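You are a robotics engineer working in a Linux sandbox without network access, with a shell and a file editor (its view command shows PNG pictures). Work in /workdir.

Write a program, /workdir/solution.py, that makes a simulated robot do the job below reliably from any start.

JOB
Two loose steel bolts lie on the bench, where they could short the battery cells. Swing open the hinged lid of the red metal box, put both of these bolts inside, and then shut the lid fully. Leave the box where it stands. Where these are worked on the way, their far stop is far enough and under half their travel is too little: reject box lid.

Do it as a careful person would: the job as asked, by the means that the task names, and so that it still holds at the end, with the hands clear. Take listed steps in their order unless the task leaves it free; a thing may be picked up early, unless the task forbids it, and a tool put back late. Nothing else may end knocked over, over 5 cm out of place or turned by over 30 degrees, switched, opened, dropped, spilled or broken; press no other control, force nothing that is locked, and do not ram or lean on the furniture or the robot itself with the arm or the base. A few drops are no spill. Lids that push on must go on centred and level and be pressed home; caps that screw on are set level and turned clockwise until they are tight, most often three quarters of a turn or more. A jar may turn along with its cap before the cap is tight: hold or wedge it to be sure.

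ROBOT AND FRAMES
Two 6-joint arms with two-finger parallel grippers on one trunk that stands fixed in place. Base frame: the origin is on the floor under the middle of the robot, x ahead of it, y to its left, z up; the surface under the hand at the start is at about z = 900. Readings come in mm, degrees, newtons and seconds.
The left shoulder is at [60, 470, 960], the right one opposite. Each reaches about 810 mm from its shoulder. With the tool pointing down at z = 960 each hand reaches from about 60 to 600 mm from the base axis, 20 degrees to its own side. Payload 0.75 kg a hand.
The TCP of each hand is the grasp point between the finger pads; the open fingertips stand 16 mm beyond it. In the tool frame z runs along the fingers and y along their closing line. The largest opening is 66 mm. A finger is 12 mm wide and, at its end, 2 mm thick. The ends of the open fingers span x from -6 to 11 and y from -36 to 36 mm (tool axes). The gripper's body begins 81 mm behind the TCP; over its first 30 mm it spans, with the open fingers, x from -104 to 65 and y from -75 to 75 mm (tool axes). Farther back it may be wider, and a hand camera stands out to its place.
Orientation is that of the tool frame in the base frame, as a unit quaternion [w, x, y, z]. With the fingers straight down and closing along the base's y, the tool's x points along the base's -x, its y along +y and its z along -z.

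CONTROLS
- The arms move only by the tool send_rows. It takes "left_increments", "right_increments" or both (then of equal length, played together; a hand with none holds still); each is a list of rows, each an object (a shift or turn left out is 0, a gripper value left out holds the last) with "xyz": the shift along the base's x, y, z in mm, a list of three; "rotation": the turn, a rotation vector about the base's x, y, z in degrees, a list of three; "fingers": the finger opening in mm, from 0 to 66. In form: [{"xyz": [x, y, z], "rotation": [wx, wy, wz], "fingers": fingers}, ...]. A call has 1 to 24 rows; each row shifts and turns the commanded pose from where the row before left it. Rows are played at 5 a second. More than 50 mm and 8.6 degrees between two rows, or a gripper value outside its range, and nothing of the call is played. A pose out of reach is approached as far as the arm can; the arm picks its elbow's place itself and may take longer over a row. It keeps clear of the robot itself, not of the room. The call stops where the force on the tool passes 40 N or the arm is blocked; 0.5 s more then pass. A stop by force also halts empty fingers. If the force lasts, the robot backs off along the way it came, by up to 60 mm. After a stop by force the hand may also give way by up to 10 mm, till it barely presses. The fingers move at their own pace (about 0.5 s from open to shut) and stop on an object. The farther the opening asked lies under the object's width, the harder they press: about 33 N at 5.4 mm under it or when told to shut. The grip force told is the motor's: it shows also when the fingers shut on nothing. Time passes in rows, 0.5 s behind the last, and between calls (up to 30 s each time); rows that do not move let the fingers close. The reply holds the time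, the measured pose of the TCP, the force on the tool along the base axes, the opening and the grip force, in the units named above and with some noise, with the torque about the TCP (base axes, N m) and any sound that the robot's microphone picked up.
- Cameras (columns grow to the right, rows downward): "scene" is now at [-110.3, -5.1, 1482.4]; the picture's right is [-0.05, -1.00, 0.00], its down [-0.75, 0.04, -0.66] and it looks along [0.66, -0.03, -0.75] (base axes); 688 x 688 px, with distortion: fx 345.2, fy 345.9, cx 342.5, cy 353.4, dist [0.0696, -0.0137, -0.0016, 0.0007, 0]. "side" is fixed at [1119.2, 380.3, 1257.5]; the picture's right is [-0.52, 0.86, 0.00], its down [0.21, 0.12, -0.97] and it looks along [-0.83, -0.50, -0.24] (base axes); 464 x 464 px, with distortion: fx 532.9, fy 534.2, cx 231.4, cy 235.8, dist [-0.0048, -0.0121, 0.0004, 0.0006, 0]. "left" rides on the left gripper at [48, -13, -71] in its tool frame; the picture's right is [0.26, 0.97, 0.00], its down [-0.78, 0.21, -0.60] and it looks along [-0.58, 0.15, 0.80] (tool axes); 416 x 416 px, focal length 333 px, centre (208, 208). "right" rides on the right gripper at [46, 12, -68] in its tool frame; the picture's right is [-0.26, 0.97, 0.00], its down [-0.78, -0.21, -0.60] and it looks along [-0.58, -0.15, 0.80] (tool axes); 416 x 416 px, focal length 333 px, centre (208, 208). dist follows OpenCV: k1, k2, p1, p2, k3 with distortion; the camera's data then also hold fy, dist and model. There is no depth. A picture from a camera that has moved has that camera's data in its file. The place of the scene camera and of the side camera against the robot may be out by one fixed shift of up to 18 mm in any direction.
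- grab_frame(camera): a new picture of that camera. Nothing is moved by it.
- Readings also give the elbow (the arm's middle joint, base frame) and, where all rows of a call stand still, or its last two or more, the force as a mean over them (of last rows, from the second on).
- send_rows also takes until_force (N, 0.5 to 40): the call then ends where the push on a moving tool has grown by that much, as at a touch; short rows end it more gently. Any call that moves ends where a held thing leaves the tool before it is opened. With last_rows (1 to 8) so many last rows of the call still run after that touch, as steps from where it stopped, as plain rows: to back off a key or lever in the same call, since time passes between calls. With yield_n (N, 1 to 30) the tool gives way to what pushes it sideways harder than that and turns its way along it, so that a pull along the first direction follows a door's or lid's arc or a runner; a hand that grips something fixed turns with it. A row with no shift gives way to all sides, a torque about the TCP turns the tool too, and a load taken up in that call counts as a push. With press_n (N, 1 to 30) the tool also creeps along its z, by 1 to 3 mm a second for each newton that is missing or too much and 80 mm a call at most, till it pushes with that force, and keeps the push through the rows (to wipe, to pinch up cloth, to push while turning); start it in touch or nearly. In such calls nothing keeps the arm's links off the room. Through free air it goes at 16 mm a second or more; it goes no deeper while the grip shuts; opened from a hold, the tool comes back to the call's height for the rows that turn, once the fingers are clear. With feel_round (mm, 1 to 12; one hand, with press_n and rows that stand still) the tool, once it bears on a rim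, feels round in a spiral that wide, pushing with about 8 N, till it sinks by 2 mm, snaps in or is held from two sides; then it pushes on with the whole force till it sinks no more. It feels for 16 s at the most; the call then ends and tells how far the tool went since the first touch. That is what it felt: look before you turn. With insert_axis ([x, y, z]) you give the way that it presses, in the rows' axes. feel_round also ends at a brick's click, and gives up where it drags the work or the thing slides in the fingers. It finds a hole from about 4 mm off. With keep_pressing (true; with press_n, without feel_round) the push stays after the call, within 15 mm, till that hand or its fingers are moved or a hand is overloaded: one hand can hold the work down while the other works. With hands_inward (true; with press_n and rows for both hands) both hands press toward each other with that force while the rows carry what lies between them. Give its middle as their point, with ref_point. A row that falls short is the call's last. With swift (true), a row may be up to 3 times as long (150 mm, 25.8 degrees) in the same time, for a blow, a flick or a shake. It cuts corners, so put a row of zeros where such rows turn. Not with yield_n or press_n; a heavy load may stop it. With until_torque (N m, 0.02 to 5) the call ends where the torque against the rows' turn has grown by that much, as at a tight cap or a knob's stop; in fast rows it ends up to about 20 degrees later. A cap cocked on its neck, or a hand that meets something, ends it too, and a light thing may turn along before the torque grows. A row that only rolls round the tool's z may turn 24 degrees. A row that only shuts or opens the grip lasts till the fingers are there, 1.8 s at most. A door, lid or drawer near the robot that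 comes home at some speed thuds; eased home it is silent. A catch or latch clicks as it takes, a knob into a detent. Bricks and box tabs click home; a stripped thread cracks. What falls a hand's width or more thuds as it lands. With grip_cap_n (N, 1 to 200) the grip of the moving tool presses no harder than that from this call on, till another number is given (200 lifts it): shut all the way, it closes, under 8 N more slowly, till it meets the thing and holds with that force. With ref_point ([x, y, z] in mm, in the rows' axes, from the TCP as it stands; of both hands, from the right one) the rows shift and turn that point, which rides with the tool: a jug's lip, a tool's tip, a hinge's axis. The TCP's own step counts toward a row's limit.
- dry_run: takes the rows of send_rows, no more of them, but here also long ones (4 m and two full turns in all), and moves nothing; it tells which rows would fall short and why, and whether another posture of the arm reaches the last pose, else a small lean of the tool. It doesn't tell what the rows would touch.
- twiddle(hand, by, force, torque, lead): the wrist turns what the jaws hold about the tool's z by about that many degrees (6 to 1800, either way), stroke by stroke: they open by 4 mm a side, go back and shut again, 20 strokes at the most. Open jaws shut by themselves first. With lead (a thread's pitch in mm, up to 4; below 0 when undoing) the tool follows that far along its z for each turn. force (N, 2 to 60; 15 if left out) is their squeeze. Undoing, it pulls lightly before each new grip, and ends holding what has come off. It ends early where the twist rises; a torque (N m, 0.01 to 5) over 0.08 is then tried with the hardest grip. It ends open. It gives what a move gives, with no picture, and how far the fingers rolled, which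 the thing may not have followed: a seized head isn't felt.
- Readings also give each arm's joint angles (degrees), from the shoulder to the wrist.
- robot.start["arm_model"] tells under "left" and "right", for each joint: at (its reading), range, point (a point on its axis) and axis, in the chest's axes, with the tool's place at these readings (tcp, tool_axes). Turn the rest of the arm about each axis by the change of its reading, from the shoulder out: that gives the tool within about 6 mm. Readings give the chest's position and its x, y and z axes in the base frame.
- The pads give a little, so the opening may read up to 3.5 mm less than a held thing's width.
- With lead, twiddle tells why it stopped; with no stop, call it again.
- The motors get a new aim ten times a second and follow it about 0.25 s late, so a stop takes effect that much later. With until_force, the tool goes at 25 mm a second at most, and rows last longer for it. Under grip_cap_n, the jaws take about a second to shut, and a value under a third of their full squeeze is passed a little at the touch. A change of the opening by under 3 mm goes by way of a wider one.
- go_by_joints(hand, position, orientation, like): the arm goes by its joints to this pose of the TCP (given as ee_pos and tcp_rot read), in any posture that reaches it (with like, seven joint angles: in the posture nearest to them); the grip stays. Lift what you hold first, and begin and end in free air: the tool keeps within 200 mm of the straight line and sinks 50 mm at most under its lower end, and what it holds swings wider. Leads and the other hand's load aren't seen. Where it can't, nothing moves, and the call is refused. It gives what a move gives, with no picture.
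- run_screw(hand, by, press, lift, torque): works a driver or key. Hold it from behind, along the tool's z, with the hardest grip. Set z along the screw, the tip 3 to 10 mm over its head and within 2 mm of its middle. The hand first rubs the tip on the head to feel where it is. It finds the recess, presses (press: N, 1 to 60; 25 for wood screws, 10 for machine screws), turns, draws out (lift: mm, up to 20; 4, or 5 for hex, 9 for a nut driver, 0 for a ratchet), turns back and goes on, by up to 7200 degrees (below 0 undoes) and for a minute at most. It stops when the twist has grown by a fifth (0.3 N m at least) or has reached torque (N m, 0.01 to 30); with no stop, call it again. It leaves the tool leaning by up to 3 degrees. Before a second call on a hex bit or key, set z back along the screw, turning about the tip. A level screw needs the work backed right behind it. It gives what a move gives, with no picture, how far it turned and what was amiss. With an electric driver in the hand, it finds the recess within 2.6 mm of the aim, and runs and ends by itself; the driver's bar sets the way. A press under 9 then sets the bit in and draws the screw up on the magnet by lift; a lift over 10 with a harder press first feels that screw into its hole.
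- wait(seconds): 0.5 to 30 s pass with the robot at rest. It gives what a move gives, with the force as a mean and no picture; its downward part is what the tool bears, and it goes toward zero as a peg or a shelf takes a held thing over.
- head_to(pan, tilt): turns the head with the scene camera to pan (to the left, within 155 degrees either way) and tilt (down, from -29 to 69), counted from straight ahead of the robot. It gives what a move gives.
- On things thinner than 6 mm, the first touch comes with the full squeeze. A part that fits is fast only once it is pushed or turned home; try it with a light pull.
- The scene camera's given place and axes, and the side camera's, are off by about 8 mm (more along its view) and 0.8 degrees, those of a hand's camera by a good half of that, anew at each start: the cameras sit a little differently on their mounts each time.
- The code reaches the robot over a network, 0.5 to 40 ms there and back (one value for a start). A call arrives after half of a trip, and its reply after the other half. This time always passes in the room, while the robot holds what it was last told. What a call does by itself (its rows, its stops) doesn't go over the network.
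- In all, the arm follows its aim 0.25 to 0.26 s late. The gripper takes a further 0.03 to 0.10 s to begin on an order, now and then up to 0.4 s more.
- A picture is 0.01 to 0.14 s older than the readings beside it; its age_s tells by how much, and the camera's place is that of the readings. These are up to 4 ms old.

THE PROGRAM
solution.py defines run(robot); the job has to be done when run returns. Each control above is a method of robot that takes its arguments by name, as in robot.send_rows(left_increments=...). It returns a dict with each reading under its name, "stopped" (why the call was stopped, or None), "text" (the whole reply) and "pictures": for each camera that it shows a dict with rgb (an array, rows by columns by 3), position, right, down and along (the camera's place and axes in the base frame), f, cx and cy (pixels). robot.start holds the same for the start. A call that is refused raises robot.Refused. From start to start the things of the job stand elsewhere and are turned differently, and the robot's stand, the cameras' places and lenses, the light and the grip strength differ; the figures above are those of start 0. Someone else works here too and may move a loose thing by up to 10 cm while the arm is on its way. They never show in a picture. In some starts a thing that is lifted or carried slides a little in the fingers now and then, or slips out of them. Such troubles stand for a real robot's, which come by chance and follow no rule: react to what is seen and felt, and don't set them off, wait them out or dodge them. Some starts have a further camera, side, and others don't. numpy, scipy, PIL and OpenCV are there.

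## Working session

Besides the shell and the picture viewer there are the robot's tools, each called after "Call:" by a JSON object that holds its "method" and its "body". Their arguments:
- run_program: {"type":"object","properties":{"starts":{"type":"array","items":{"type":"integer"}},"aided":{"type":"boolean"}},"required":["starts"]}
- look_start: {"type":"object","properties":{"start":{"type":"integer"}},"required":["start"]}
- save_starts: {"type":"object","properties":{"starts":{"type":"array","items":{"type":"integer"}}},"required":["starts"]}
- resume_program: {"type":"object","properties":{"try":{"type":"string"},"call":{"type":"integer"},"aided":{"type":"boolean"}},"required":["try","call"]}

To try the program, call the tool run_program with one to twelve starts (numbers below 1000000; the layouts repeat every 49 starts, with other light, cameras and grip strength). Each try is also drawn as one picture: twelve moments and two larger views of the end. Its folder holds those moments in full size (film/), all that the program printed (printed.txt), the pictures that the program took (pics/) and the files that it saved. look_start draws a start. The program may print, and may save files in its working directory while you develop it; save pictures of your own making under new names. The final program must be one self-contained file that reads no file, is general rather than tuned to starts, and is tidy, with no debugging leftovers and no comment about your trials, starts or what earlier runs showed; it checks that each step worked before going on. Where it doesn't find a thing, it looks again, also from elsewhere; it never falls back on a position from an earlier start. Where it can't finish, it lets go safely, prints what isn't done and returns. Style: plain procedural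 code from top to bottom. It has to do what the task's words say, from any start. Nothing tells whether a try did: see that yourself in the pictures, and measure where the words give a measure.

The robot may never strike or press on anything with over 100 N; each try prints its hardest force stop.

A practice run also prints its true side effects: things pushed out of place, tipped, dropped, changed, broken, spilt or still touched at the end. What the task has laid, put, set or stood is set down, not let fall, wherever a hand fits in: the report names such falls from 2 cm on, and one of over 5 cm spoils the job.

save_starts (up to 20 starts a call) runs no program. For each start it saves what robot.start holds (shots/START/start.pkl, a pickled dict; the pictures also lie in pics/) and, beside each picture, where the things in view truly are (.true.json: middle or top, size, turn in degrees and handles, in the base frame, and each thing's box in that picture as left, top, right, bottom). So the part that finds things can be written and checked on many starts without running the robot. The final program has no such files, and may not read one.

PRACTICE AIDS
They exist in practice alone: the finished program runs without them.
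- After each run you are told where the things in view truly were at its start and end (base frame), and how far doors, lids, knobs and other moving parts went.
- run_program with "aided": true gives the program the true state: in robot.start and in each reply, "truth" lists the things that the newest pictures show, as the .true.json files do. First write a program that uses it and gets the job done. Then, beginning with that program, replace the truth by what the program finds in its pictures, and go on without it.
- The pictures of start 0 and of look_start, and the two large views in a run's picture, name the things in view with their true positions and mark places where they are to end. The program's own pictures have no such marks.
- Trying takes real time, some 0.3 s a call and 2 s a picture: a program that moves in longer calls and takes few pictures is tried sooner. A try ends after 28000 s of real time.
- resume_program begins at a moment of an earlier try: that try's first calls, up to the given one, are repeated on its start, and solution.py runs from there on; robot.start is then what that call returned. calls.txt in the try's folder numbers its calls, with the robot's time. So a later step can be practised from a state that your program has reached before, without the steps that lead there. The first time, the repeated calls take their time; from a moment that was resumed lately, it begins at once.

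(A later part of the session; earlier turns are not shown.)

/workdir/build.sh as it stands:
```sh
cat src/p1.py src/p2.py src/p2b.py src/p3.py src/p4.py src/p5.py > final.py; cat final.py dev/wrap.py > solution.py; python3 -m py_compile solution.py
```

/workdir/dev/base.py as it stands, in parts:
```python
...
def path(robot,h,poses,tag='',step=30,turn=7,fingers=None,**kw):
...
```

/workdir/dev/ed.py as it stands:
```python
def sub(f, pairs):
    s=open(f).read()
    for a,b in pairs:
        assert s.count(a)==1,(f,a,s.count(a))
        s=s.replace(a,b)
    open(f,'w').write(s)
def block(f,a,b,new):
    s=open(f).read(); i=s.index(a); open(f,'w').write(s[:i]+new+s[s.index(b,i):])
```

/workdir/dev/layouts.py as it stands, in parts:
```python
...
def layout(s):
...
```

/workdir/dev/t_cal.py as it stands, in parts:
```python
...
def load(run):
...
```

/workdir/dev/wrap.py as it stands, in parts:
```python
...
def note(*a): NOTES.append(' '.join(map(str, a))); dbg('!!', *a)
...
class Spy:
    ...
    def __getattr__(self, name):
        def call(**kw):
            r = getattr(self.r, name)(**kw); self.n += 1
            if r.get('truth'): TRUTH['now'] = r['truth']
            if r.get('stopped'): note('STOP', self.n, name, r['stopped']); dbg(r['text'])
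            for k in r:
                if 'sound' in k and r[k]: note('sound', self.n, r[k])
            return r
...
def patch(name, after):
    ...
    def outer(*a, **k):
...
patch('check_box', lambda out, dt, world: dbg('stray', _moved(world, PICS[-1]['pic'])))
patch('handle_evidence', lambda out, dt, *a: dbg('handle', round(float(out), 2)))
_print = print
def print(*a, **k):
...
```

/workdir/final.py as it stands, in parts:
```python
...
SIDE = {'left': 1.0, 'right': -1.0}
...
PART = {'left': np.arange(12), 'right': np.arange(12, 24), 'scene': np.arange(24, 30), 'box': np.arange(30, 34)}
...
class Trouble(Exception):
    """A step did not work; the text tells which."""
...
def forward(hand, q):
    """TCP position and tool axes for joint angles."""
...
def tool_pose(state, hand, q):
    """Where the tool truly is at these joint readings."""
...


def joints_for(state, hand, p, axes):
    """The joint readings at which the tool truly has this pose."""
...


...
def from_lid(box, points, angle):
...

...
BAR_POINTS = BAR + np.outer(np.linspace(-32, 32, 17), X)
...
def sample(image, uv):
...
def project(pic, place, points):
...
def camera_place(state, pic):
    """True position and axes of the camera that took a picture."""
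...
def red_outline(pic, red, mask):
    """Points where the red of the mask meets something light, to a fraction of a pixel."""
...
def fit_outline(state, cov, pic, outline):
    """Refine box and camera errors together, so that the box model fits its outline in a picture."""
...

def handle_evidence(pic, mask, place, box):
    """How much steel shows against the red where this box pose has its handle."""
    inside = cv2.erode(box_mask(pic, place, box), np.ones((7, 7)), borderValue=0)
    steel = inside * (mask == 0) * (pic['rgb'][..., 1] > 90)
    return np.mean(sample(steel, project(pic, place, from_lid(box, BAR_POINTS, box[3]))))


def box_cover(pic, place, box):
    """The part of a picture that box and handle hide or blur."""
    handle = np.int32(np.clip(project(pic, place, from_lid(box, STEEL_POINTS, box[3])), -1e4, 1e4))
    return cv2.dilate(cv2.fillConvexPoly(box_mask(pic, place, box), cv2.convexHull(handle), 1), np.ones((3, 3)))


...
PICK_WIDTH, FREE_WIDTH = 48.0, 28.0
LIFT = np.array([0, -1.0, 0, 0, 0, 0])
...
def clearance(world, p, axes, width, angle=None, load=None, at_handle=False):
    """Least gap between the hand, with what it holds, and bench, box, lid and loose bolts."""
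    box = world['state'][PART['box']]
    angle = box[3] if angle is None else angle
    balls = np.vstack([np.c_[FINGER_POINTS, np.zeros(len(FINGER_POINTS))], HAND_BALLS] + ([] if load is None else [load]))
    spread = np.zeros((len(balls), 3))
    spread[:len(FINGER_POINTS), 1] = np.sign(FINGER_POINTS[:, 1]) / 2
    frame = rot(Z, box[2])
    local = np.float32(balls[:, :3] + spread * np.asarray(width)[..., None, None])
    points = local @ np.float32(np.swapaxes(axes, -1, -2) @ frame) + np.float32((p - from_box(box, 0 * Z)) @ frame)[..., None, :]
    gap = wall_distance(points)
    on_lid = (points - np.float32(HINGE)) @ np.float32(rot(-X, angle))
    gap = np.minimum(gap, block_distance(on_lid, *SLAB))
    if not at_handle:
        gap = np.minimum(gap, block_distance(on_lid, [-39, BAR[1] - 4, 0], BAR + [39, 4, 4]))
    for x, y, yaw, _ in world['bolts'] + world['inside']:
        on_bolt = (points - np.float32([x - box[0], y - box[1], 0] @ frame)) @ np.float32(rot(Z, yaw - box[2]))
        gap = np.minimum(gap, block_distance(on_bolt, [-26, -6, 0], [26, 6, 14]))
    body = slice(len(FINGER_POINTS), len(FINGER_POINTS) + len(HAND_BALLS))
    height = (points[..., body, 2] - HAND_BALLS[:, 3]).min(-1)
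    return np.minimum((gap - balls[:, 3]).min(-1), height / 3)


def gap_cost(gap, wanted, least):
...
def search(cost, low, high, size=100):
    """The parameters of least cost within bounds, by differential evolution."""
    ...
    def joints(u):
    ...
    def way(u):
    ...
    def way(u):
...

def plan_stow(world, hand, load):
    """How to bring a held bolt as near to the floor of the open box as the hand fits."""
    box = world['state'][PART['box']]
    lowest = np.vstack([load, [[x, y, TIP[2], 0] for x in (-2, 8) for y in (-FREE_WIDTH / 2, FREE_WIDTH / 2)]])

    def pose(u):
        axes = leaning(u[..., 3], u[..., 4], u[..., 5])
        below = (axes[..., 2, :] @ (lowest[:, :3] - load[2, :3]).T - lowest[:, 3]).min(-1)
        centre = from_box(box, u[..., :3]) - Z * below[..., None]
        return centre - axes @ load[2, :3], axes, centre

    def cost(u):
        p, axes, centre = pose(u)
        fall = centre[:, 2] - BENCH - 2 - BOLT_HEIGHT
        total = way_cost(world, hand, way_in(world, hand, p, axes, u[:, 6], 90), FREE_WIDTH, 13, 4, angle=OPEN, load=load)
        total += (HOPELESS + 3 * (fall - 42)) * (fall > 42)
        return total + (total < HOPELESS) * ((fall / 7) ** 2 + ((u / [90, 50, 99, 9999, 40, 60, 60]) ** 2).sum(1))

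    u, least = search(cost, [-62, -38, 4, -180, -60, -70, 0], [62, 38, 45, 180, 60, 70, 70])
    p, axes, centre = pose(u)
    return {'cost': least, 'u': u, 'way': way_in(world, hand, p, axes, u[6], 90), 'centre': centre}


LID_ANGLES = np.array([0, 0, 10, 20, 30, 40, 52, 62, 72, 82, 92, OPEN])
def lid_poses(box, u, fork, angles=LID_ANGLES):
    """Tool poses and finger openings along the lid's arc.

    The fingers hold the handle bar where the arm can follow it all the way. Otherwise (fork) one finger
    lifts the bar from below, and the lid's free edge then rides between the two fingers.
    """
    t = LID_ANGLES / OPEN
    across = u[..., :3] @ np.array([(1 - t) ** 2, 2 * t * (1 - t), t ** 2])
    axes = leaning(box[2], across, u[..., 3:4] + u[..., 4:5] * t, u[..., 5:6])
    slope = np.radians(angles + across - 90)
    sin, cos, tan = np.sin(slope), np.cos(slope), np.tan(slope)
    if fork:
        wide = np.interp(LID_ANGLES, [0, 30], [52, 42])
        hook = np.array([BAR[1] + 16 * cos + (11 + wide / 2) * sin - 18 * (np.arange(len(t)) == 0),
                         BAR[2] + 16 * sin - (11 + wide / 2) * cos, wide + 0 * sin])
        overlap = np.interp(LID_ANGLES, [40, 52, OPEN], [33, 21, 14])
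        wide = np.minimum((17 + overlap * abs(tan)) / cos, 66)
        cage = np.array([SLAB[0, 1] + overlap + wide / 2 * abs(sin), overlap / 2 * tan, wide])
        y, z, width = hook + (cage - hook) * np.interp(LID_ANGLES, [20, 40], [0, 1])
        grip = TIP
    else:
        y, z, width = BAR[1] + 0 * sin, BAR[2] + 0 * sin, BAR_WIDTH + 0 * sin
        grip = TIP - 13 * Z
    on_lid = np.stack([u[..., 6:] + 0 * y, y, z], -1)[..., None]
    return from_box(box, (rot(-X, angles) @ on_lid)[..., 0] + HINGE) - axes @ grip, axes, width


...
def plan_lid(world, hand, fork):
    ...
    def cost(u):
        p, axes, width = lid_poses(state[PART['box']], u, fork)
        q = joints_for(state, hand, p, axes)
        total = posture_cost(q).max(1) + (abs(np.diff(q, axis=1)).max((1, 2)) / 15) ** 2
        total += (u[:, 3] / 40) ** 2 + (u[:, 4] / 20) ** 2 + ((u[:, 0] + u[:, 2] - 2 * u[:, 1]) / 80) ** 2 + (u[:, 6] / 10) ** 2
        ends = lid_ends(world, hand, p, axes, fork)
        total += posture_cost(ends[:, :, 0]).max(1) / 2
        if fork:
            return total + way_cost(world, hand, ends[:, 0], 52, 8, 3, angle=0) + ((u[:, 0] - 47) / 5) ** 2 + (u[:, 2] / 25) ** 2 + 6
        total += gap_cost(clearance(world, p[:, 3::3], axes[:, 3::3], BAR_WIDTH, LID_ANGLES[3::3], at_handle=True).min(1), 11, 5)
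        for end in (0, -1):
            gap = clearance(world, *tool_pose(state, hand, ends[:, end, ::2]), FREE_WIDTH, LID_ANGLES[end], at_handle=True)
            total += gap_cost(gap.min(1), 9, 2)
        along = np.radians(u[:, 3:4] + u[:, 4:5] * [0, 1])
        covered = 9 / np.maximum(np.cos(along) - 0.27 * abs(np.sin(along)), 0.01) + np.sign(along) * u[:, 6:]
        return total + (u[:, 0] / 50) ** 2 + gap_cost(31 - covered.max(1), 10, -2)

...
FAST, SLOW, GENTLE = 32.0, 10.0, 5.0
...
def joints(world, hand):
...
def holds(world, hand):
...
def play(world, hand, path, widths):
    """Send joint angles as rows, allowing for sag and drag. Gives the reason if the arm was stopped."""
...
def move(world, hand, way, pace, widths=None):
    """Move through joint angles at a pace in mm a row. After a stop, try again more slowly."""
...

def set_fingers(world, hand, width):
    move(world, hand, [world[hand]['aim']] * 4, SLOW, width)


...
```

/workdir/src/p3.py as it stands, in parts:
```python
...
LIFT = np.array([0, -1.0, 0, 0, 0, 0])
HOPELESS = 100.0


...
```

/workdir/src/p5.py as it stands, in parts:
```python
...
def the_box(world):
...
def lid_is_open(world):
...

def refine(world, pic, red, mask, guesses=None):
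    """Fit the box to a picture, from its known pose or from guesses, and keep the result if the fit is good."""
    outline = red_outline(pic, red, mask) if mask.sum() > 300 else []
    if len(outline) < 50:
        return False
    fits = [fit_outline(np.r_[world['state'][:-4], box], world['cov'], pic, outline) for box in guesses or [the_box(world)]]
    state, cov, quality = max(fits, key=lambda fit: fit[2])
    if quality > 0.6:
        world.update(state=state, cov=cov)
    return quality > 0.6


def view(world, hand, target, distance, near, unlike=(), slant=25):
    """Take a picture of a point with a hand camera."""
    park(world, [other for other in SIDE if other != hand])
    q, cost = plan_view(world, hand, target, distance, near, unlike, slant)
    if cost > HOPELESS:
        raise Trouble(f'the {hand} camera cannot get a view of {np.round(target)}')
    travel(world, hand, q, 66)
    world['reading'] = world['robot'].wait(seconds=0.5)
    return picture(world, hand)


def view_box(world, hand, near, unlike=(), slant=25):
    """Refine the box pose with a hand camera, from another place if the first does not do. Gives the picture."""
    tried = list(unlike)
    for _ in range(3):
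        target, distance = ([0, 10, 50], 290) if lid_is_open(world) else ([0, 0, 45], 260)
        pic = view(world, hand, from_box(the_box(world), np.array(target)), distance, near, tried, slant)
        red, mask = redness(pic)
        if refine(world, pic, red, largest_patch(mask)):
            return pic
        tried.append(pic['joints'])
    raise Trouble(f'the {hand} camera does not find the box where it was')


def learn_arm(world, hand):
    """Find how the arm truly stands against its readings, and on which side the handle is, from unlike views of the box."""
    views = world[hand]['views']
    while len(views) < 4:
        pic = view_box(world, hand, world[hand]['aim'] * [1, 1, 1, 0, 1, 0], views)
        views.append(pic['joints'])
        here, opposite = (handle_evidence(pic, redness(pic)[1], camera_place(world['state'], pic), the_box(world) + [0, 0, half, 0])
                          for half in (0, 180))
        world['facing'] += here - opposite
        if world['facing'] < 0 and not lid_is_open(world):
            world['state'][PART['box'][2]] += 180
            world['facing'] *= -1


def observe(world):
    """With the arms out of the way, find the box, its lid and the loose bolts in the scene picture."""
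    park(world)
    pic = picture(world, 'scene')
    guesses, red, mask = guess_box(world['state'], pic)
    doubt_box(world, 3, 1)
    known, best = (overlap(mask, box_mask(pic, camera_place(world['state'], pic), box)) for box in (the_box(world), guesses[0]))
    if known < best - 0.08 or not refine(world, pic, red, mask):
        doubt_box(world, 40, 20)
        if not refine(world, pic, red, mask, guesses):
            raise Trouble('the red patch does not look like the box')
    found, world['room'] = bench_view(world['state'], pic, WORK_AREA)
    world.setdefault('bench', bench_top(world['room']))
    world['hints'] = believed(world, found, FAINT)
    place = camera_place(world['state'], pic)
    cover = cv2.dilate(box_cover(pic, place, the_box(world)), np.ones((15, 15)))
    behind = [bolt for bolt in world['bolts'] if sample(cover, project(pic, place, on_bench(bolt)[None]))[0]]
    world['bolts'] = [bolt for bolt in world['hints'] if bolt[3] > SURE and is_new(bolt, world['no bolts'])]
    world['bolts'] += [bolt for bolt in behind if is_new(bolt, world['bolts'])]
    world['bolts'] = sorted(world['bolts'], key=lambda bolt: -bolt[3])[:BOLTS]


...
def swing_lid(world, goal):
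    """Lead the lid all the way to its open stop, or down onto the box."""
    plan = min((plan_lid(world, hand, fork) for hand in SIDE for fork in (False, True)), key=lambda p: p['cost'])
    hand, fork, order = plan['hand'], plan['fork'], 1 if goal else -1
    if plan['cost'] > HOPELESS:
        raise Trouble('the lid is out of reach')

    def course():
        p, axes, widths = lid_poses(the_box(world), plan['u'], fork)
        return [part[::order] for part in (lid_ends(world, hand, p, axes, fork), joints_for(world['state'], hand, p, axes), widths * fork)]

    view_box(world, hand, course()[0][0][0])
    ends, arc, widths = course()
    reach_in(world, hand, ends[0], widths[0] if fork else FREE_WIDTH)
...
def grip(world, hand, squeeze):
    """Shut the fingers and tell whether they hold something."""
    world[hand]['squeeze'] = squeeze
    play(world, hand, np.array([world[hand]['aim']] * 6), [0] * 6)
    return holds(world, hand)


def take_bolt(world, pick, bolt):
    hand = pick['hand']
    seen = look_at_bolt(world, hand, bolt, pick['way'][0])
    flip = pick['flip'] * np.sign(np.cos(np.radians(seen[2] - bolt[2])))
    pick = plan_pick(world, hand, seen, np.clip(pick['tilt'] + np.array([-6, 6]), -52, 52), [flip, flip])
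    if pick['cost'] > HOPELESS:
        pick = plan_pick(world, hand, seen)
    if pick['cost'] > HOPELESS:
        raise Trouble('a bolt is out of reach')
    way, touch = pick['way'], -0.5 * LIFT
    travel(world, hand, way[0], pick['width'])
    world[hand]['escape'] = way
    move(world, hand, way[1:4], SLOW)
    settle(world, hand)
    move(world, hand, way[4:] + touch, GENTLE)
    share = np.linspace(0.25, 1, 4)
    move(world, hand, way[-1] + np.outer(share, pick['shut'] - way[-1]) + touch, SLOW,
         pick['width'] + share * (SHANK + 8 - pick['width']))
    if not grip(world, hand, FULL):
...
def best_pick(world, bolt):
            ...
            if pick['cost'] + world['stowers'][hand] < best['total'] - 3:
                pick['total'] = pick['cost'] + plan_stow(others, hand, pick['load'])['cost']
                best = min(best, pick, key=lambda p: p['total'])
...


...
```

```bash
cd /workdir && python3 - <<'EOF'
exec(open('dev/ed.py').read())
block('src/p2b.py','def handle_evidence','def box_cover','''def red_at_handle(pic, red, mask, place, box):
    """How red the picture is where this box pose has its steel handle."""
    share = np.clip(cv2.erode(red, np.ones((3, 3))) / np.median(red[mask > 0]), 0, 1)
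    return np.mean(sample(np.pad(share[1:-1, 1:-1], 1), project(pic, place, from_lid(box, BAR_POINTS, box[3]))))


''')
block('src/p5.py','def refine','def view(','''def refine(world, pic, red, mask, guesses=None):
    """Fit the box to a picture, from its known pose or from guesses, and keep the result if the fit is good."""
    outline = red_outline(pic, red, mask) if mask.sum() > 300 else []
    if len(outline) < 50:
        return False
    fits = [fit_outline(np.r_[world['state'][:-4], box], world['cov'], pic, outline) for box in guesses or [the_box(world)]]
    state, cov, quality = max(fits, key=lambda fit: fit[2])
    if quality < 0.6:
        return False
    world.update(state=state, cov=cov)
    if not lid_is_open(world):
        # The shut box looks the same turned half round, but for its handle.
        here, opposite = (red_at_handle(pic, red, mask, camera_place(state, pic), the_box(world) + [0, 0, half, 0]) for half in (0, 180))
        world['facing'] += (opposite - here) * (1 if pic['name'] in SIDE else 0.3)
        state[PART['box'][2]] += 180 * (world['facing'] < 0)
        world['facing'] = abs(world['facing'])
    return True


''')
block('src/p5.py','def learn_arm','def observe','''def learn_arm(world, hand):
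    """Find how the arm truly stands against its readings, from views of the box in unlike postures."""
    views = world[hand]['views']
    while len(views) < 4:
        views.append(view_box(world, hand, world[hand]['aim'] * [1, 1, 1, 0, 1, 0], views)['joints'])


''')
sub('src/p5.py',[
("""    play(world, hand, np.array([world[hand]['aim']] * 6), [0] * 6)
    return holds(world, hand)
""","""    for _ in range(3):
        if not play(world, hand, np.array([world[hand]['aim']] * 6), [0] * 6):
            break
    return holds(world, hand)
"""),
("""    way, touch = pick['way'], -0.5 * LIFT
""","""    way = pick['way']
"""),
("""    move(world, hand, way[4:] + touch, GENTLE)
    share = np.linspace(0.25, 1, 4)
    move(world, hand, way[-1] + np.outer(share, pick['shut'] - way[-1]) + touch, SLOW,
""","""    move(world, hand, way[4:] - 0.5 * LIFT, GENTLE)
    ease_off(world, hand)
    share = np.linspace(0.25, 1, 4)
    move(world, hand, world[hand]['aim'] + np.outer(share, pick['shut'] - way[-1]), SLOW,
""")])
sub('src/p4.py',[("def set_fingers(",'''def ease_off(world, hand):
    """Aim at where the arm is, so that it no longer presses on what it touches."""
    world[hand].update(sense=np.zeros(6), trim=np.zeros(6))
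    play(world, hand, np.array([joints(world, hand)] * 2), [world[hand]['width']] * 2)


def set_fingers(''')])
sub('src/p3.py',[
("""    for x, y, yaw, _ in world['bolts'] + world['inside']:
""","""    for (x, y, yaw, _), give in [(bolt, 0) for bolt in world['bolts']] + [(bolt, 11) for bolt in world['inside']]:
"""),
("[-26, -6, 0], [26, 6, 14]))","[-26, -6, 0], [26, 6, 14]) + give)"),
("""    u, least = search(cost, [-62, -38, 4, -180, -60, -70, 0], [62, 38, 45, 180, 60, 70, 70])
""","""    bounds = [-62, -38, 4, -180, -60, -70, 0], [62, 38, 45, 180, 60, 70, 70]
    u, least = search(cost, *bounds)
    if thorough and least > 12:
        u, least = min((u, least), search(cost, *bounds, 250), key=lambda result: result[1])
"""),
("def plan_stow(world, hand, load):","def plan_stow(world, hand, load, thorough=True):"),
("""        if fork:
            return total + way_cost""","""        for end in (0, -1):
            leaving = tool_pose(state, hand, ends[:, end, :1] + np.outer([1.5, 3, 5], LIFT))
            total += gap_cost(clearance(world, *leaving, 50 if fork else FREE_WIDTH, LID_ANGLES[end]).min(1), 15, 6)
        if fork:
            return total + way_cost"""),
("""        return total + (u[:, 0] / 50) ** 2 +""","""        total += (np.maximum(axes[..., 2, 2].max(1) + 0.3, 0) / 0.15) ** 2
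        return total + (u[:, 0] / 50) ** 2 +""")])
sub('src/p5.py',[("plan_stow(others, hand, pick['load'])['cost']","plan_stow(others, hand, pick['load'], False)['cost']")])
EOF
bash build.sh
cat > dev/t_plan.py <<'EOF'
exec(''.join(open(f).read() for f in ['final.py','dev/layouts.py']))
import time,sys
np.set_printoptions(suppress=True,linewidth=220,formatter={'float':lambda x:f'{x:.0f}'})
for s in range(int(sys.argv[1]),49,2):
    box,bolts=layout(s); st=np.zeros(34); st[30:]=box; W=dict(state=st,bolts=[np.r_[b,1] for b in bolts],inside=[]); t=time.time()
    P=[plan_lid(W,h,f) for h in SIDE for f in (False,True)]; b=min(P,key=lambda p:p['cost'])
    q=joints_for(st,b['hand'],*lid_poses(box,b['u'],b['fork'])[:2])
    if b['cost']>4: print(s,box[:3],np.array([p['cost'] for p in P]),b['hand'][0],'FORK' if b['fork'] else 'grip',b['u'][:5],'elbow',int(q[:,2].min()),'pitch',int(q[:,4].min()))
EOF
bash dev/par.sh dev/t_plan.py
cat > dev/t_drag.py <<'EOF'
import pickle, glob, sys, numpy as np
sys.path.insert(0,'.')
import final as F
np.set_printoptions(suppress=True, precision=1, linewidth=200)
rows=[]
for f in sorted(glob.glob(f'runs/{sys.argv[1]}*/log.pkl')):
    rows+=[l for l in pickle.load(open(f,'rb'))[0] if not l['stop'] and len(l['path'])>4]
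P=lambda l,q: F.forward(l['h'],q)[0]
err=np.array([P(l,l['q'])-P(l,l['aim']) for l in rows]); z=np.array([P(l,l['aim'])[2] for l in rows])
v=np.array([l['path'][-1,1]-l['path'][-3,1] for l in rows])/2; el=np.array([l['aim'][2] for l in rows]); tr=np.array([l['trim'][1] for l in rows])
for lo,hi in [(25,48),(48,65),(65,130)]:
    for a,b in [(-9,-1.3),(-1.3,-0.2),(0.2,1.3),(1.3,9)]:
        m=(el>lo)&(el<=hi)&(v>a)&(v<b)&(z>922)&(abs(tr)<0.15)
        if m.sum(): print(lo,hi,a,b,m.sum(),'z',np.percentile(err[m,2],[10,50,90]))
EOF
python3 dev/t_drag.py 010
```

```text
0 [588 -43 41] [7 5716 5 24] r grip [-11 -43 -56 -43 -6] elbow 46 pitch 45
5 [549 -54 -34] [5 1078 1049 16] l grip [-31 -50 -53 -49 1] elbow 45 pitch 33
9 [646 51 131] [5 1209 339 6123] l grip [-36 -51 -54 49 -2] elbow 45 pitch 31
10 [577 -158 -7] [363 5492 281 9] r FORK [45 42 27 -22 -12] elbow 54 pitch 32
11 [554 -55 -126] [2967 627 12 9] r FORK [47 36 16 31 15] elbow 55 pitch 44
14 [458 -135 -5] [5 5805 26 8] l grip [-59 -56 -41 -23 2] elbow 44 pitch 26
15 [550 84 -79] [306 10 1296 471] l FORK [47 40 38 -14 -15] elbow 54 pitch 42
17 [651 -138 -143] [3267 1792 13 11] r FORK [48 39 10 35 14] elbow 48 pitch 44
18 [576 -174 -131] [3181 1450 8 9] r grip [-5 -23 -50 36 16] elbow 44 pitch 49
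21 [488 -129 -97] [1024 306 155 9] r FORK [46 45 27 5 10] elbow 54 pitch 48
22 [527 -103 -45] [15 1085 863 11] r FORK [46 43 44 9 -4] elbow 50 pitch 28
23 [486 -117 16] [5 5755 6 8] l grip [-66 -64 -38 -6 1] elbow 43 pitch 23
27 [535 -152 6] [222 5520 12 9] r FORK [47 35 23 -17 -9] elbow 58 pitch 49
28 [530 -46 -125] [1877 485 9 9] r grip [-21 -21 -51 46 7] elbow 41 pitch 43
30 [601 -172 -61] [1001 1431 1098 13] r FORK [44 40 46 -2 3] elbow 43 pitch 20
31 [545 -95 -109] [1429 586 280 9] r FORK [46 39 28 23 11] elbow 53 pitch 36
34 [581 -93 -35] [28 1641 1034 15] r FORK [45 39 46 -11 -10] elbow 34 pitch 20
37 [452 -145 -36] [5 1619 305 9] l grip [-42 -57 -51 -48 5] elbow 43 pitch 27
38 [575 43 175] [387 11 5 5448] r grip [-64 -59 -45 22 0] elbow 44 pitch 25
39 [588 -89 -19] [29 2359 733 12] r FORK [46 48 46 -13 -16] elbow 45 pitch 29
41 [613 -22 11] [7 5745 496 14] l grip [-67 -59 -51 -20 -3] elbow 38 pitch 25
43 [553 89 -71] [287 10 1493 607] l FORK [47 44 28 -23 -12] elbow 51 pitch 35
44 [576 -54 -43] [25 914 1319 313] l grip [-16 -50 -67 -55 -4] elbow 27 pitch 35
25 48 -9 -1.3 1 z [-1.1 -1.1 -1.1]
25 48 -1.3 -0.2 1 z [-3.8 -3.8 -3.8]
25 48 0.2 1.3 23 z [-0.7  1.8  4.1]
25 48 1.3 9 15 z [-0.1  0.9  6.3]
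48 65 -9 -1.3 3 z [-2.3 -1.2 -0.9]
48 65 -1.3 -0.2 9 z [-4.6 -2.5  0.2]
48 65 0.2 1.3 52 z [-3.5  0.2  3. ]
48 65 1.3 9 71 z [-1.6  0.7  3.8]
65 130 -9 -1.3 40 z [-0.9  0.9  2.5]
65 130 -1.3 -0.2 42 z [-1.2  1.   2.3]
65 130 0.2 1.3 13 z [-2.3 -0.9  1.6]
65 130 1.3 9 14 z [-1.4  0.2  1.1]
```

```bash
cd /workdir && python3 -c "
import pickle
s=pickle.load(open('shots/44/start.pkl','rb'))
m=s['arm_model']['left']
print([j['range'] for j in (m['joints'] if 'joints' in m else m)])
"; grep -h -i "short\|reach" runs/*/detail.txt runs/*/printed.txt | cut -c1-250 | sort | uniq -c | sort -rn | head -8
python3 - <<'EOF'
exec(open('/workdir/dev/ed.py').read())
sub('/workdir/src/p5.py',[("""    if plan['cost'] > HOPELESS:
        raise Trouble('the lid is out""","""    if plan['cost'] > BARELY:
        raise Trouble('the lid is out""")])
sub('/workdir/src/p3.py',[("HOPELESS = 100.0\n","# Plans that cost more than HOPELESS break a limit; up to BARELY they break just one, and by little.\nHOPELESS, BARELY = 100.0, 160.0\n")])
sub('/workdir/dev/wrap.py',[("patch('handle_evidence'","patch('red_at_handle'"),("note('STOP', self.n, name, r['stopped'])","note('STOP', self.n, r['stopped'][11:60])")])
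EOF
cd /workdir; bash build.sh
```

```text
      1 {'stopped': None, 'text': 'left hand would fall short: row 1 (row 1: joint 5 at its end (1 is at the shoulder); short by 497.0 mm and 0.0 degrees; no clear posture reaches the last pose from here)', 'left hand would fall short': 'row 1 (row 1: joint Traceback (most recent call last):
  File "<string>", line 5, in <module>
    print([j['range'] for j in (m['joints'] if 'joints' in m else m)])
           ~^^^^^^^^^
TypeError: string indices must be integers, not 'str'
```

Call:
{"method": "run_program", "body": {"starts": [44,7,0,5,10,11,14,15,17,22], "aided": true}}

```text
start 44: the program ran to its end; ended at 518 s after 188 calls; force stops 0; side effects: none; picture: runs/011_start44/film.png
truly, at the start (base frame, mm): reject box lid middle [574.0, -56.0, 965.0], turned to -0.0 degrees (shut 0.0, open 105.0); bolt middle [509.0, 143.0, 909.0], turned -101.0 degrees; reject box middle [576.0, -54.0, 930.0], turned -43.0 degrees; bolt middle [303.0, 188.0, 909.0], turned -83.0 degrees; bench scale tare button middle [544.0, -645.0, 919.0], slid to -0.0 (shut 0.0, open 2.0); bench scale middle [630.0, -590.0, 909.0], turned -90.0 degrees
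truly, at the end (base frame, mm): reject box lid middle [577.0, -53.0, 965.0], turned to -0.0 degrees (shut 0.0, open 105.0); bolt middle [594.0, -43.0, 912.0], turned 60.0 degrees; reject box middle [579.0, -51.0, 930.0], turned -41.0 degrees; bolt middle [576.0, -7.0, 912.0], turned 124.0 degrees; bench scale tare button middle [544.0, -645.0, 919.0], slid to -0.0 (shut 0.0, open 2.0); start button middle [650.0, -453.0, 955.0], slid to -0.0 (shut 0.0, open 4.0); mode dial middle [660.0, -385.0, 962.0], turned to -0.0 degrees (shut -55.0, open 55.0); upper bench drawer middle [395.0, 450.0, 745.0], slid to 0.0 (shut 0.0, open 290.0); bench scale middle [630.0, -590.0, 909.0], turned -90.0 degrees; air valve middle [652.0, 650.0, 954.0], turned to 0.0 degrees (shut 90.0, open 0.0)
truly, parts that move: reject box lid turns from 0 (shut) to 105 (open) degrees: -0 at the start, -0 to 105 on the way, -0 at the end; bench scale tare button slides from 0 (shut) to 2 (open) mm: -0 at the start, -0 to -0 on the way, -0 at the end; upper bench drawer slides from 0 (shut) to 290 (open) mm: 0 at the start, 0 to 0 on the way, 0 at the end; start button slides from 0 (shut) to 4 (open) mm: -0 at the start, -0 to -0 on the way, -0 at the end; mode dial turns from -55 (shut) to 55 (open) degrees: -0 at the start, -0 to -0 on the way, -0 at the end; analyser power switch turns from 9 (shut) to -9 (open) degrees: 9 at the start, 9 to 9 on the way, 9 at the end; air valve turns from 90 (shut) to 0 (open) degrees: 0 at the start, 0 to 0 on the way, 0 at the end; contact arm turns from 0 (shut) to 108 (open) degrees: 108 at the start, 108 to 108 on the way, 108 at the end
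Trouble: the fingers missed the bolt.
Both bolts are in the box and the lid is shut.
NOTES  cpu 105

start 7: the program ran to its end; ended at 443 s after 159 calls; force stops 0; side effects: bolt was let fall 3 cm into its place; bolt was let fall 4 cm into its place; picture: runs/011_start7/film.png
truly, at the start (base frame, mm): reject box lid middle [608.0, -110.0, 965.0], turned to -0.0 degrees (shut 0.0, open 105.0); bolt middle [573.0, 17.0, 909.0], turned -22.0 degrees; reject box middle [607.0, -113.0, 930.0], turned 153.0 degrees; bolt middle [430.0, 239.0, 909.0], turned 65.0 degrees; cleaning sponge middle [575.0, -315.0, 916.0]
truly, at the end (base frame, mm): reject box lid middle [602.0, -116.0, 965.0], turned to -0.0 degrees (shut 0.0, open 105.0); bolt middle [649.0, -131.0, 909.0], turned -103.0 degrees; reject box middle [600.0, -119.0, 930.0], turned 155.0 degrees; bolt middle [594.0, -119.0, 913.0], turned -14.0 degrees; cleaning sponge middle [575.0, -315.0, 916.0]; mode dial middle [660.0, -485.0, 962.0], turned to -0.0 degrees (shut -55.0, open 55.0); start button middle [650.0, -553.0, 955.0], slid to -0.0 (shut 0.0, open 4.0); air valve middle [652.0, 550.0, 954.0], turned to 0.0 degrees (shut 90.0, open 0.0); bench scale tare button middle [544.0, -745.0, 919.0], slid to -0.0 (shut 0.0, open 2.0); contact arm middle [726.0, -400.0, 1075.0], turned to 108.0 degrees (shut 0.0, open 108.0); upper bench drawer middle [395.0, 350.0, 745.0], slid to 0.0 (shut 0.0, open 290.0)
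truly, parts that move: reject box lid turns from 0 (shut) to 105 (open) degrees: -0 at the start, -0 to 105 on the way, -0 at the end; air valve turns from 90 (shut) to 0 (open) degrees: 0 at the start, 0 to 0 on the way, 0 at the end; upper bench drawer slides from 0 (shut) to 290 (open) mm: 0 at the start, 0 to 0 on the way, 0 at the end; mode dial turns from -55 (shut) to 55 (open) degrees: -0 at the start, -0 to -0 on the way, -0 at the end; start button slides from 0 (shut) to 4 (open) mm: -0 at the start, -0 to -0 on the way, -0 at the end; contact arm turns from 0 (shut) to 108 (open) degrees: 108 at the start, 108 to 108 on the way, 108 at the end; bench scale tare button slides from 0 (shut) to 2 (open) mm: -0 at the start, -0 to -0 on the way, -0 at the end; spray bottle trigger turns from 0 (shut) to 20 (open) degrees: -0 at the start, -0 to -0 on the way, -0 at the end
Both bolts are in the box and the lid is shut.
NOTES badfit 19 right 0.31 cpu 96

start 0: the program ran to its end; ended at 458 s after 188 calls; force stops 1, the hardest at 40 N; side effects: none; picture: runs/011_start0/film.png
truly, at the start (base frame, mm): reject box lid middle [590.0, -45.0, 965.0], turned to -0.0 degrees (shut 0.0, open 105.0); bolt middle [546.0, 220.0, 909.0], turned -56.0 degrees; reject box middle [588.0, -43.0, 930.0], turned 41.0 degrees; bolt middle [428.0, 53.0, 909.0], turned -141.0 degrees; bench scale tare button middle [544.0, -745.0, 919.0], slid to -0.0 (shut 0.0, open 2.0); bench scale middle [630.0, -690.0, 909.0], turned -90.0 degrees; start button middle [650.0, -553.0, 955.0], slid to -0.0 (shut 0.0, open 4.0)
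truly, at the end (base frame, mm): reject box lid middle [586.0, -45.0, 965.0], turned to -0.0 degrees (shut 0.0, open 105.0); bolt middle [591.0, -45.0, 912.0], turned 148.0 degrees; reject box middle [584.0, -43.0, 930.0], turned 42.0 degrees; bolt middle [596.0, -29.0, 912.0], turned 161.0 degrees; cleaning sponge middle [575.0, -315.0, 916.0]; mode dial middle [660.0, -485.0, 962.0], turned to -0.0 degrees (shut -55.0, open 55.0); start button middle [650.0, -553.0, 955.0], slid to -0.0 (shut 0.0, open 4.0); air valve middle [652.0, 550.0, 954.0], turned to 0.0 degrees (shut 90.0, open 0.0); contact arm middle [726.0, -400.0, 1075.0], turned to 108.0 degrees (shut 0.0, open 108.0); bench scale tare button middle [544.0, -745.0, 919.0], slid to -0.0 (shut 0.0, open 2.0); upper bench drawer middle [395.0, 350.0, 745.0], slid to 0.0 (shut 0.0, open 290.0)
truly, parts that move: reject box lid turns from 0 (shut) to 105 (open) degrees: -0 at the start, -0 to 105 on the way, -0 at the end; bench scale tare button slides from 0 (shut) to 2 (open) mm: -0 at the start, -0 to -0 on the way, -0 at the end; start button slides from 0 (shut) to 4 (open) mm: -0 at the start, -0 to -0 on the way, -0 at the end; air valve turns from 90 (shut) to 0 (open) degrees: 0 at the start, 0 to 0 on the way, 0 at the end; upper bench drawer slides from 0 (shut) to 290 (open) mm: 0 at the start, 0 to 0 on the way, 0 at the end; mode dial turns from -55 (shut) to 55 (open) degrees: -0 at the start, -0 to -0 on the way, -0 at the end; contact arm turns from 0 (shut) to 108 (open) degrees: 108 at the start, 108 to 108 on the way, 108 at the end; spray bottle trigger turns from 0 (shut) to 20 (open) degrees: -0 at the start, -0 to -0 on the way, -0 at the end
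Trouble: the fingers missed the bolt.
Both bolts are in the box and the lid is shut.
NOTES STOP 154 row 3 (right hand): the force on the tool passed  cpu 66

start 5: the program ran to its end; ended at 427 s after 159 calls; force stops 0; side effects: none; picture: runs/011_start5/film.png
truly, at the start (base frame, mm): reject box lid middle [547.0, -56.0, 965.0], turned to -0.0 degrees (shut 0.0, open 105.0); bolt middle [487.0, 175.0, 909.0], turned -32.0 degrees; reject box middle [549.0, -54.0, 930.0], turned -34.0 degrees; bolt middle [388.0, 163.0, 909.0], turned 134.0 degrees; bench scale tare button middle [544.0, -745.0, 919.0], slid to -0.0 (shut 0.0, open 2.0); bench scale middle [630.0, -690.0, 909.0], turned -90.0 degrees; start button middle [650.0, -553.0, 955.0], slid to -0.0 (shut 0.0, open 4.0)
truly, at the end (base frame, mm): reject box lid middle [547.0, -51.0, 965.0], turned to -0.0 degrees (shut 0.0, open 105.0); bolt middle [548.0, -38.0, 913.0], turned 55.0 degrees; reject box middle [549.0, -49.0, 930.0], turned -34.0 degrees; bolt middle [529.0, -24.0, 913.0], turned 55.0 degrees; cleaning sponge middle [575.0, -315.0, 916.0]; mode dial middle [660.0, -485.0, 962.0], turned to -0.0 degrees (shut -55.0, open 55.0); start button middle [650.0, -553.0, 955.0], slid to -0.0 (shut 0.0, open 4.0); air valve middle [652.0, 550.0, 954.0], turned to 0.0 degrees (shut 90.0, open 0.0); bench scale tare button middle [544.0, -745.0, 919.0], slid to -0.0 (shut 0.0, open 2.0); contact arm middle [726.0, -400.0, 1075.0], turned to 108.0 degrees (shut 0.0, open 108.0); upper bench drawer middle [395.0, 350.0, 745.0], slid to 0.0 (shut 0.0, open 290.0)
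truly, parts that move: reject box lid turns from 0 (shut) to 105 (open) degrees: -0 at the start, -0 to 105 on the way, -0 at the end; bench scale tare button slides from 0 (shut) to 2 (open) mm: -0 at the start, -0 to -0 on the way, -0 at the end; start button slides from 0 (shut) to 4 (open) mm: -0 at the start, -0 to -0 on the way, -0 at the end; air valve turns from 90 (shut) to 0 (open) degrees: 0 at the start, 0 to 0 on the way, 0 at the end; upper bench drawer slides from 0 (shut) to 290 (open) mm: 0 at the start, 0 to 0 on the way, 0 at the end; mode dial turns from -55 (shut) to 55 (open) degrees: -0 at the start, -0 to -0 on the way, -0 at the end; contact arm turns from 0 (shut) to 108 (open) degrees: 108 at the start, 108 to 108 on the way, 108 at the end; analyser power switch turns from 9 (shut) to -9 (open) degrees: 9 at the start, 9 to 9 on the way, 9 at the end
Trouble: the right hand has lost its hold.
Both bolts are in the box and the lid is shut.
NOTES STOP 76 row 10 (right hand): the held thing left the tool; STOP 77 ght hand): the held thing left the tool; the comm cpu 84

start 10: the program ran to its end; ended at 589 s after 242 calls; force stops 0; side effects: none; picture: runs/011_start10/film.png
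truly, at the start (base frame, mm): reject box lid middle [577.0, -161.0, 965.0], turned to -0.0 degrees (shut 0.0, open 105.0); bolt middle [636.0, 263.0, 909.0], turned -46.0 degrees; reject box middle [577.0, -158.0, 930.0], turned -7.0 degrees; bolt middle [491.0, 214.0, 909.0], turned 64.0 degrees; bench scale tare button middle [594.0, -695.0, 919.0], slid to -0.0 (shut 0.0, open 2.0)
truly, at the end (base frame, mm): reject box lid middle [568.0, -184.0, 965.0], turned to -0.0 degrees (shut 0.0, open 105.0); bolt middle [569.0, -176.0, 921.0], turned 93.0 degrees; reject box middle [569.0, -181.0, 930.0], turned -9.0 degrees; bolt middle [577.0, -172.0, 910.0], turned 67.0 degrees; bench scale tare button middle [594.0, -695.0, 919.0], slid to -0.0 (shut 0.0, open 2.0); upper bench drawer middle [445.0, 400.0, 745.0], slid to 0.0 (shut 0.0, open 290.0)
truly, parts that move: reject box lid turns from 0 (shut) to 105 (open) degrees: -0 at the start, -0 to 105 on the way, -0 at the end; bench scale tare button slides from 0 (shut) to 2 (open) mm: -0 at the start, -0 to -0 on the way, -0 at the end; upper bench drawer slides from 0 (shut) to 290 (open) mm: 0 at the start, 0 to 0 on the way, 0 at the end; start button slides from 0 (shut) to 4 (open) mm: -0 at the start, -0 to -0 on the way, -0 at the end; contact arm turns from 0 (shut) to 108 (open) degrees: 108 at the start, 108 to 108 on the way, 108 at the end; mode dial turns from -55 (shut) to 55 (open) degrees: -0 at the start, -0 to -0 on the way, -0 at the end; analyser power switch turns from 9 (shut) to -9 (open) degrees: 9 at the start, 9 to 9 on the way, 9 at the end; spray bottle trigger turns from 0 (shut) to 20 (open) degrees: -0 at the start, -0 to -0 on the way, -0 at the end
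Trouble: the bolt slipped out.
Trouble: the right hand has lost its hold.
Both bolts are in the box and the lid is shut.
NOTES STOP 111 row 10 (right hand): the held thing left the tool cpu 82

start 11: the program ran to its end; ended at 445 s after 168 calls; force stops 0; side effects: none; picture: runs/011_start11/film.png
truly, at the start (base frame, mm): reject box lid middle [552.0, -53.0, 965.0], turned to -0.0 degrees (shut 0.0, open 105.0); bolt middle [444.0, 143.0, 909.0], turned 0.0 degrees; reject box middle [554.0, -55.0, 930.0], turned -126.0 degrees; bolt middle [356.0, 142.0, 909.0], turned 54.0 degrees; bench scale tare button middle [594.0, -695.0, 919.0], slid to -0.0 (shut 0.0, open 2.0)
truly, at the end (base frame, mm): reject box lid middle [526.0, -40.0, 965.0], turned to -0.0 degrees (shut 0.0, open 105.0); bolt middle [533.0, -42.0, 912.0], turned 173.0 degrees; reject box middle [528.0, -41.0, 930.0], turned -120.0 degrees; bolt middle [543.0, -28.0, 913.0], turned -11.0 degrees; bench scale tare button middle [594.0, -695.0, 919.0], slid to -0.0 (shut 0.0, open 2.0); upper bench drawer middle [445.0, 400.0, 745.0], slid to 0.0 (shut 0.0, open 290.0); start button middle [700.0, -503.0, 955.0], slid to -0.0 (shut 0.0, open 4.0)
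truly, parts that move: reject box lid turns from 0 (shut) to 105 (open) degrees: -0 at the start, -0 to 105 on the way, -0 at the end; bench scale tare button slides from 0 (shut) to 2 (open) mm: -0 at the start, -0 to -0 on the way, -0 at the end; upper bench drawer slides from 0 (shut) to 290 (open) mm: 0 at the start, 0 to 0 on the way, 0 at the end; start button slides from 0 (shut) to 4 (open) mm: -0 at the start, -0 to -0 on the way, -0 at the end; contact arm turns from 0 (shut) to 108 (open) degrees: 108 at the start, 108 to 108 on the way, 108 at the end; mode dial turns from -55 (shut) to 55 (open) degrees: -0 at the start, -0 to -0 on the way, -0 at the end; analyser power switch turns from 9 (shut) to -9 (open) degrees: 9 at the start, 9 to 9 on the way, 9 at the end; spray bottle trigger turns from 0 (shut) to 20 (open) degrees: -0 at the start, -0 to -0 on the way, -0 at the end
Both bolts are in the box and the lid is shut.
NOTES  cpu 82

start 14: the program ran to its end; ended at 462 s after 178 calls; force stops 0; side effects: none; picture: runs/011_start14/film.png
truly, at the start (base frame, mm): reject box lid middle [458.0, -138.0, 965.0], turned to -0.0 degrees (shut 0.0, open 105.0); bolt middle [563.0, 220.0, 909.0], turned 40.0 degrees; reject box middle [458.0, -135.0, 930.0], turned -4.0 degrees; bolt middle [353.0, 102.0, 909.0], turned 61.0 degrees; cleaning sponge middle [575.0, -315.0, 916.0]
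truly, at the end (base frame, mm): reject box lid middle [456.0, -132.0, 965.0], turned to -0.0 degrees (shut 0.0, open 105.0); bolt middle [457.0, -131.0, 913.0], turned 85.0 degrees; reject box middle [456.0, -129.0, 930.0], turned -6.0 degrees; bolt middle [483.0, -136.0, 913.0], turned -88.0 degrees; cleaning sponge middle [575.0, -315.0, 916.0]; mode dial middle [660.0, -485.0, 962.0], turned to -0.0 degrees (shut -55.0, open 55.0); start button middle [650.0, -553.0, 955.0], slid to -0.0 (shut 0.0, open 4.0); air valve middle [652.0, 550.0, 954.0], turned to 0.0 degrees (shut 90.0, open 0.0); contact arm middle [726.0, -400.0, 1075.0], turned to 108.0 degrees (shut 0.0, open 108.0); bench scale tare button middle [544.0, -745.0, 919.0], slid to -0.0 (shut 0.0, open 2.0); upper bench drawer middle [395.0, 350.0, 745.0], slid to 0.0 (shut 0.0, open 290.0)
truly, parts that move: reject box lid turns from 0 (shut) to 105 (open) degrees: -0 at the start, -0 to 105 on the way, -0 at the end; air valve turns from 90 (shut) to 0 (open) degrees: 0 at the start, 0 to 0 on the way, 0 at the end; upper bench drawer slides from 0 (shut) to 290 (open) mm: 0 at the start, 0 to 0 on the way, 0 at the end; mode dial turns from -55 (shut) to 55 (open) degrees: -0 at the start, -0 to -0 on the way, -0 at the end; start button slides from 0 (shut) to 4 (open) mm: -0 at the start, -0 to -0 on the way, -0 at the end; contact arm turns from 0 (shut) to 108 (open) degrees: 108 at the start, 108 to 108 on the way, 108 at the end; bench scale tare button slides from 0 (shut) to 2 (open) mm: -0 at the start, -0 to -0 on the way, -0 at the end; analyser power switch turns from 9 (shut) to -9 (open) degrees: 9 at the start, 9 to 9 on the way, 9 at the end
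Trouble: the right hand has lost its hold.
Both bolts are in the box and the lid is shut.
NOTES STOP 122 row 10 (right hand): the held thing left the tool cpu 75

start 15: the program ran to its end; ended at 497 s after 177 calls; force stops 0; side effects: none; picture: runs/011_start15/film.png
truly, at the start (base frame, mm): reject box lid middle [547.0, 83.0, 965.0], turned to -0.0 degrees (shut 0.0, open 105.0); bolt middle [671.0, 271.0, 909.0], turned -106.0 degrees; reject box middle [550.0, 84.0, 930.0], turned -79.0 degrees; bolt middle [409.0, 138.0, 909.0], turned -163.0 degrees; bench scale tare button middle [594.0, -595.0, 919.0], slid to -0.0 (shut 0.0, open 2.0)
truly, at the end (base frame, mm): reject box lid middle [552.0, 87.0, 965.0], turned to -0.0 degrees (shut 0.0, open 105.0); bolt middle [561.0, 93.0, 912.0], turned -1.0 degrees; reject box middle [554.0, 87.0, 930.0], turned -88.0 degrees; bolt middle [565.0, 76.0, 913.0], turned 5.0 degrees; bench scale tare button middle [594.0, -595.0, 919.0], slid to -0.0 (shut 0.0, open 2.0); upper bench drawer middle [445.0, 500.0, 745.0], slid to 0.0 (shut 0.0, open 290.0)
truly, parts that move: reject box lid turns from 0 (shut) to 105 (open) degrees: -0 at the start, -0 to 105 on the way, -0 at the end; bench scale tare button slides from 0 (shut) to 2 (open) mm: -0 at the start, -0 to -0 on the way, -0 at the end; upper bench drawer slides from 0 (shut) to 290 (open) mm: 0 at the start, 0 to 0 on the way, 0 at the end; contact arm turns from 0 (shut) to 108 (open) degrees: 108 at the start, 108 to 108 on the way, 108 at the end; mode dial turns from -55 (shut) to 55 (open) degrees: -0 at the start, -0 to -0 on the way, -0 at the end; lift down button slides from 0 (shut) to 4 (open) mm: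 -0 at the start, -0 to -0 on the way, -0 at the end; air valve turns from 90 (shut) to 0 (open) degrees: 0 at the start, 0 to 0 on the way, 0 at the end
Trouble: the lid did not stay open.
Trouble: the lid did not stay open.
Both bolts are in the box and the lid is shut.
NOTES  cpu 122

start 17: the program ran to its end; ended at 428 s after 164 calls; force stops 0; side effects: none; picture: runs/011_start17/film.png
truly, at the start (base frame, mm): reject box lid middle [649.0, -136.0, 965.0], turned to -0.0 degrees (shut 0.0, open 105.0); bolt middle [662.0, 118.0, 909.0], turned 141.0 degrees; reject box middle [651.0, -138.0, 930.0], turned -143.0 degrees; bolt middle [456.0, 7.0, 909.0], turned 70.0 degrees
truly, at the end (base frame, mm): reject box lid middle [626.0, -123.0, 965.0], turned to -0.0 degrees (shut 0.0, open 105.0); bolt middle [632.0, -124.0, 912.0], turned 109.0 degrees; reject box middle [628.0, -125.0, 930.0], turned -135.0 degrees; bolt middle [641.0, -110.0, 912.0], turned 115.0 degrees
truly, parts that move: reject box lid turns from 0 (shut) to 105 (open) degrees: -0 at the start, -0 to 105 on the way, -0 at the end; contact arm turns from 0 (shut) to 108 (open) degrees: 108 at the start, 108 to 108 on the way, 108 at the end; mode dial turns from -55 (shut) to 55 (open) degrees: -0 at the start, -0 to -0 on the way, -0 at the end; start button slides from 0 (shut) to 4 (open) mm: -0 at the start, -0 to -0 on the way, -0 at the end; spray bottle trigger turns from 0 (shut) to 20 (open) degrees: -0 at the start, -0 to -0 on the way, -0 at the end; analyser power switch turns from 9 (shut) to -9 (open) degrees: 9 at the start, 9 to 9 on the way, 9 at the end; air valve turns from 90 (shut) to 0 (open) degrees: 0 at the start, 0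 to 0 on the way, 0 at the end; upper bench drawer slides from 0 (shut) to 290 (open) mm: 0 at the start, 0 to 0 on the way, 0 at the end
Both bolts are in the box and the lid is shut.
NOTES  cpu 60

start 22: the program ran to its end; ended at 490 s after 184 calls; force stops 0; side effects: none; picture: runs/011_start22/film.png
truly, at the start (base frame, mm): reject box lid middle [525.0, -105.0, 965.0], turned to -0.0 degrees (shut 0.0, open 105.0); bolt middle [477.0, 83.0, 909.0], turned -179.0 degrees; reject box middle [527.0, -103.0, 930.0], turned -45.0 degrees; bolt middle [374.0, 174.0, 909.0], turned 21.0 degrees; bench scale tare button middle [544.0, -695.0, 919.0], slid to -0.0 (shut 0.0, open 2.0)
truly, at the end (base frame, mm): reject box lid middle [534.0, -96.0, 965.0], turned to -0.0 degrees (shut 0.0, open 105.0); bolt middle [558.0, -86.0, 913.0], turned 139.0 degrees; reject box middle [536.0, -94.0, 930.0], turned -45.0 degrees; bolt middle [545.0, -100.0, 917.0], turned -125.0 degrees; start button middle [650.0, -503.0, 955.0], slid to -0.0 (shut 0.0, open 4.0); bench scale tare button middle [544.0, -695.0, 919.0], slid to -0.0 (shut 0.0, open 2.0); mode dial middle [660.0, -435.0, 962.0], turned to -0.0 degrees (shut -55.0, open 55.0); cleaning sponge middle [575.0, -265.0, 916.0]; upper bench drawer middle [395.0, 400.0, 745.0], slid to 0.0 (shut 0.0, open 290.0); air valve middle [652.0, 600.0, 954.0], turned to 0.0 degrees (shut 90.0, open 0.0); bench scale middle [630.0, -640.0, 909.0], turned -90.0 degrees
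truly, parts that move: reject box lid turns from 0 (shut) to 105 (open) degrees: -0 at the start, -0 to 105 on the way, -0 at the end; bench scale tare button slides from 0 (shut) to 2 (open) mm: -0 at the start, -0 to -0 on the way, -0 at the end; upper bench drawer slides from 0 (shut) to 290 (open) mm: 0 at the start, 0 to 0 on the way, 0 at the end; start button slides from 0 (shut) to 4 (open) mm: -0 at the start, -0 to -0 on the way, -0 at the end; mode dial turns from -55 (shut) to 55 (open) degrees: -0 at the start, -0 to -0 on the way, -0 at the end; analyser power switch turns from 9 (shut) to -9 (open) degrees: 9 at the start, 9 to 9 on the way, 9 at the end; contact arm turns from 0 (shut) to 108 (open) degrees: 108 at the start, 108 to 108 on the way, 108 at the end; air valve turns from 90 (shut) to 0 (open) degrees: 0 at the start, 0 to 0 on the way, 0 at the end
Trouble: the fingers missed the bolt.
Both bolts are in the box and the lid is shut.
NOTES  cpu 92
```

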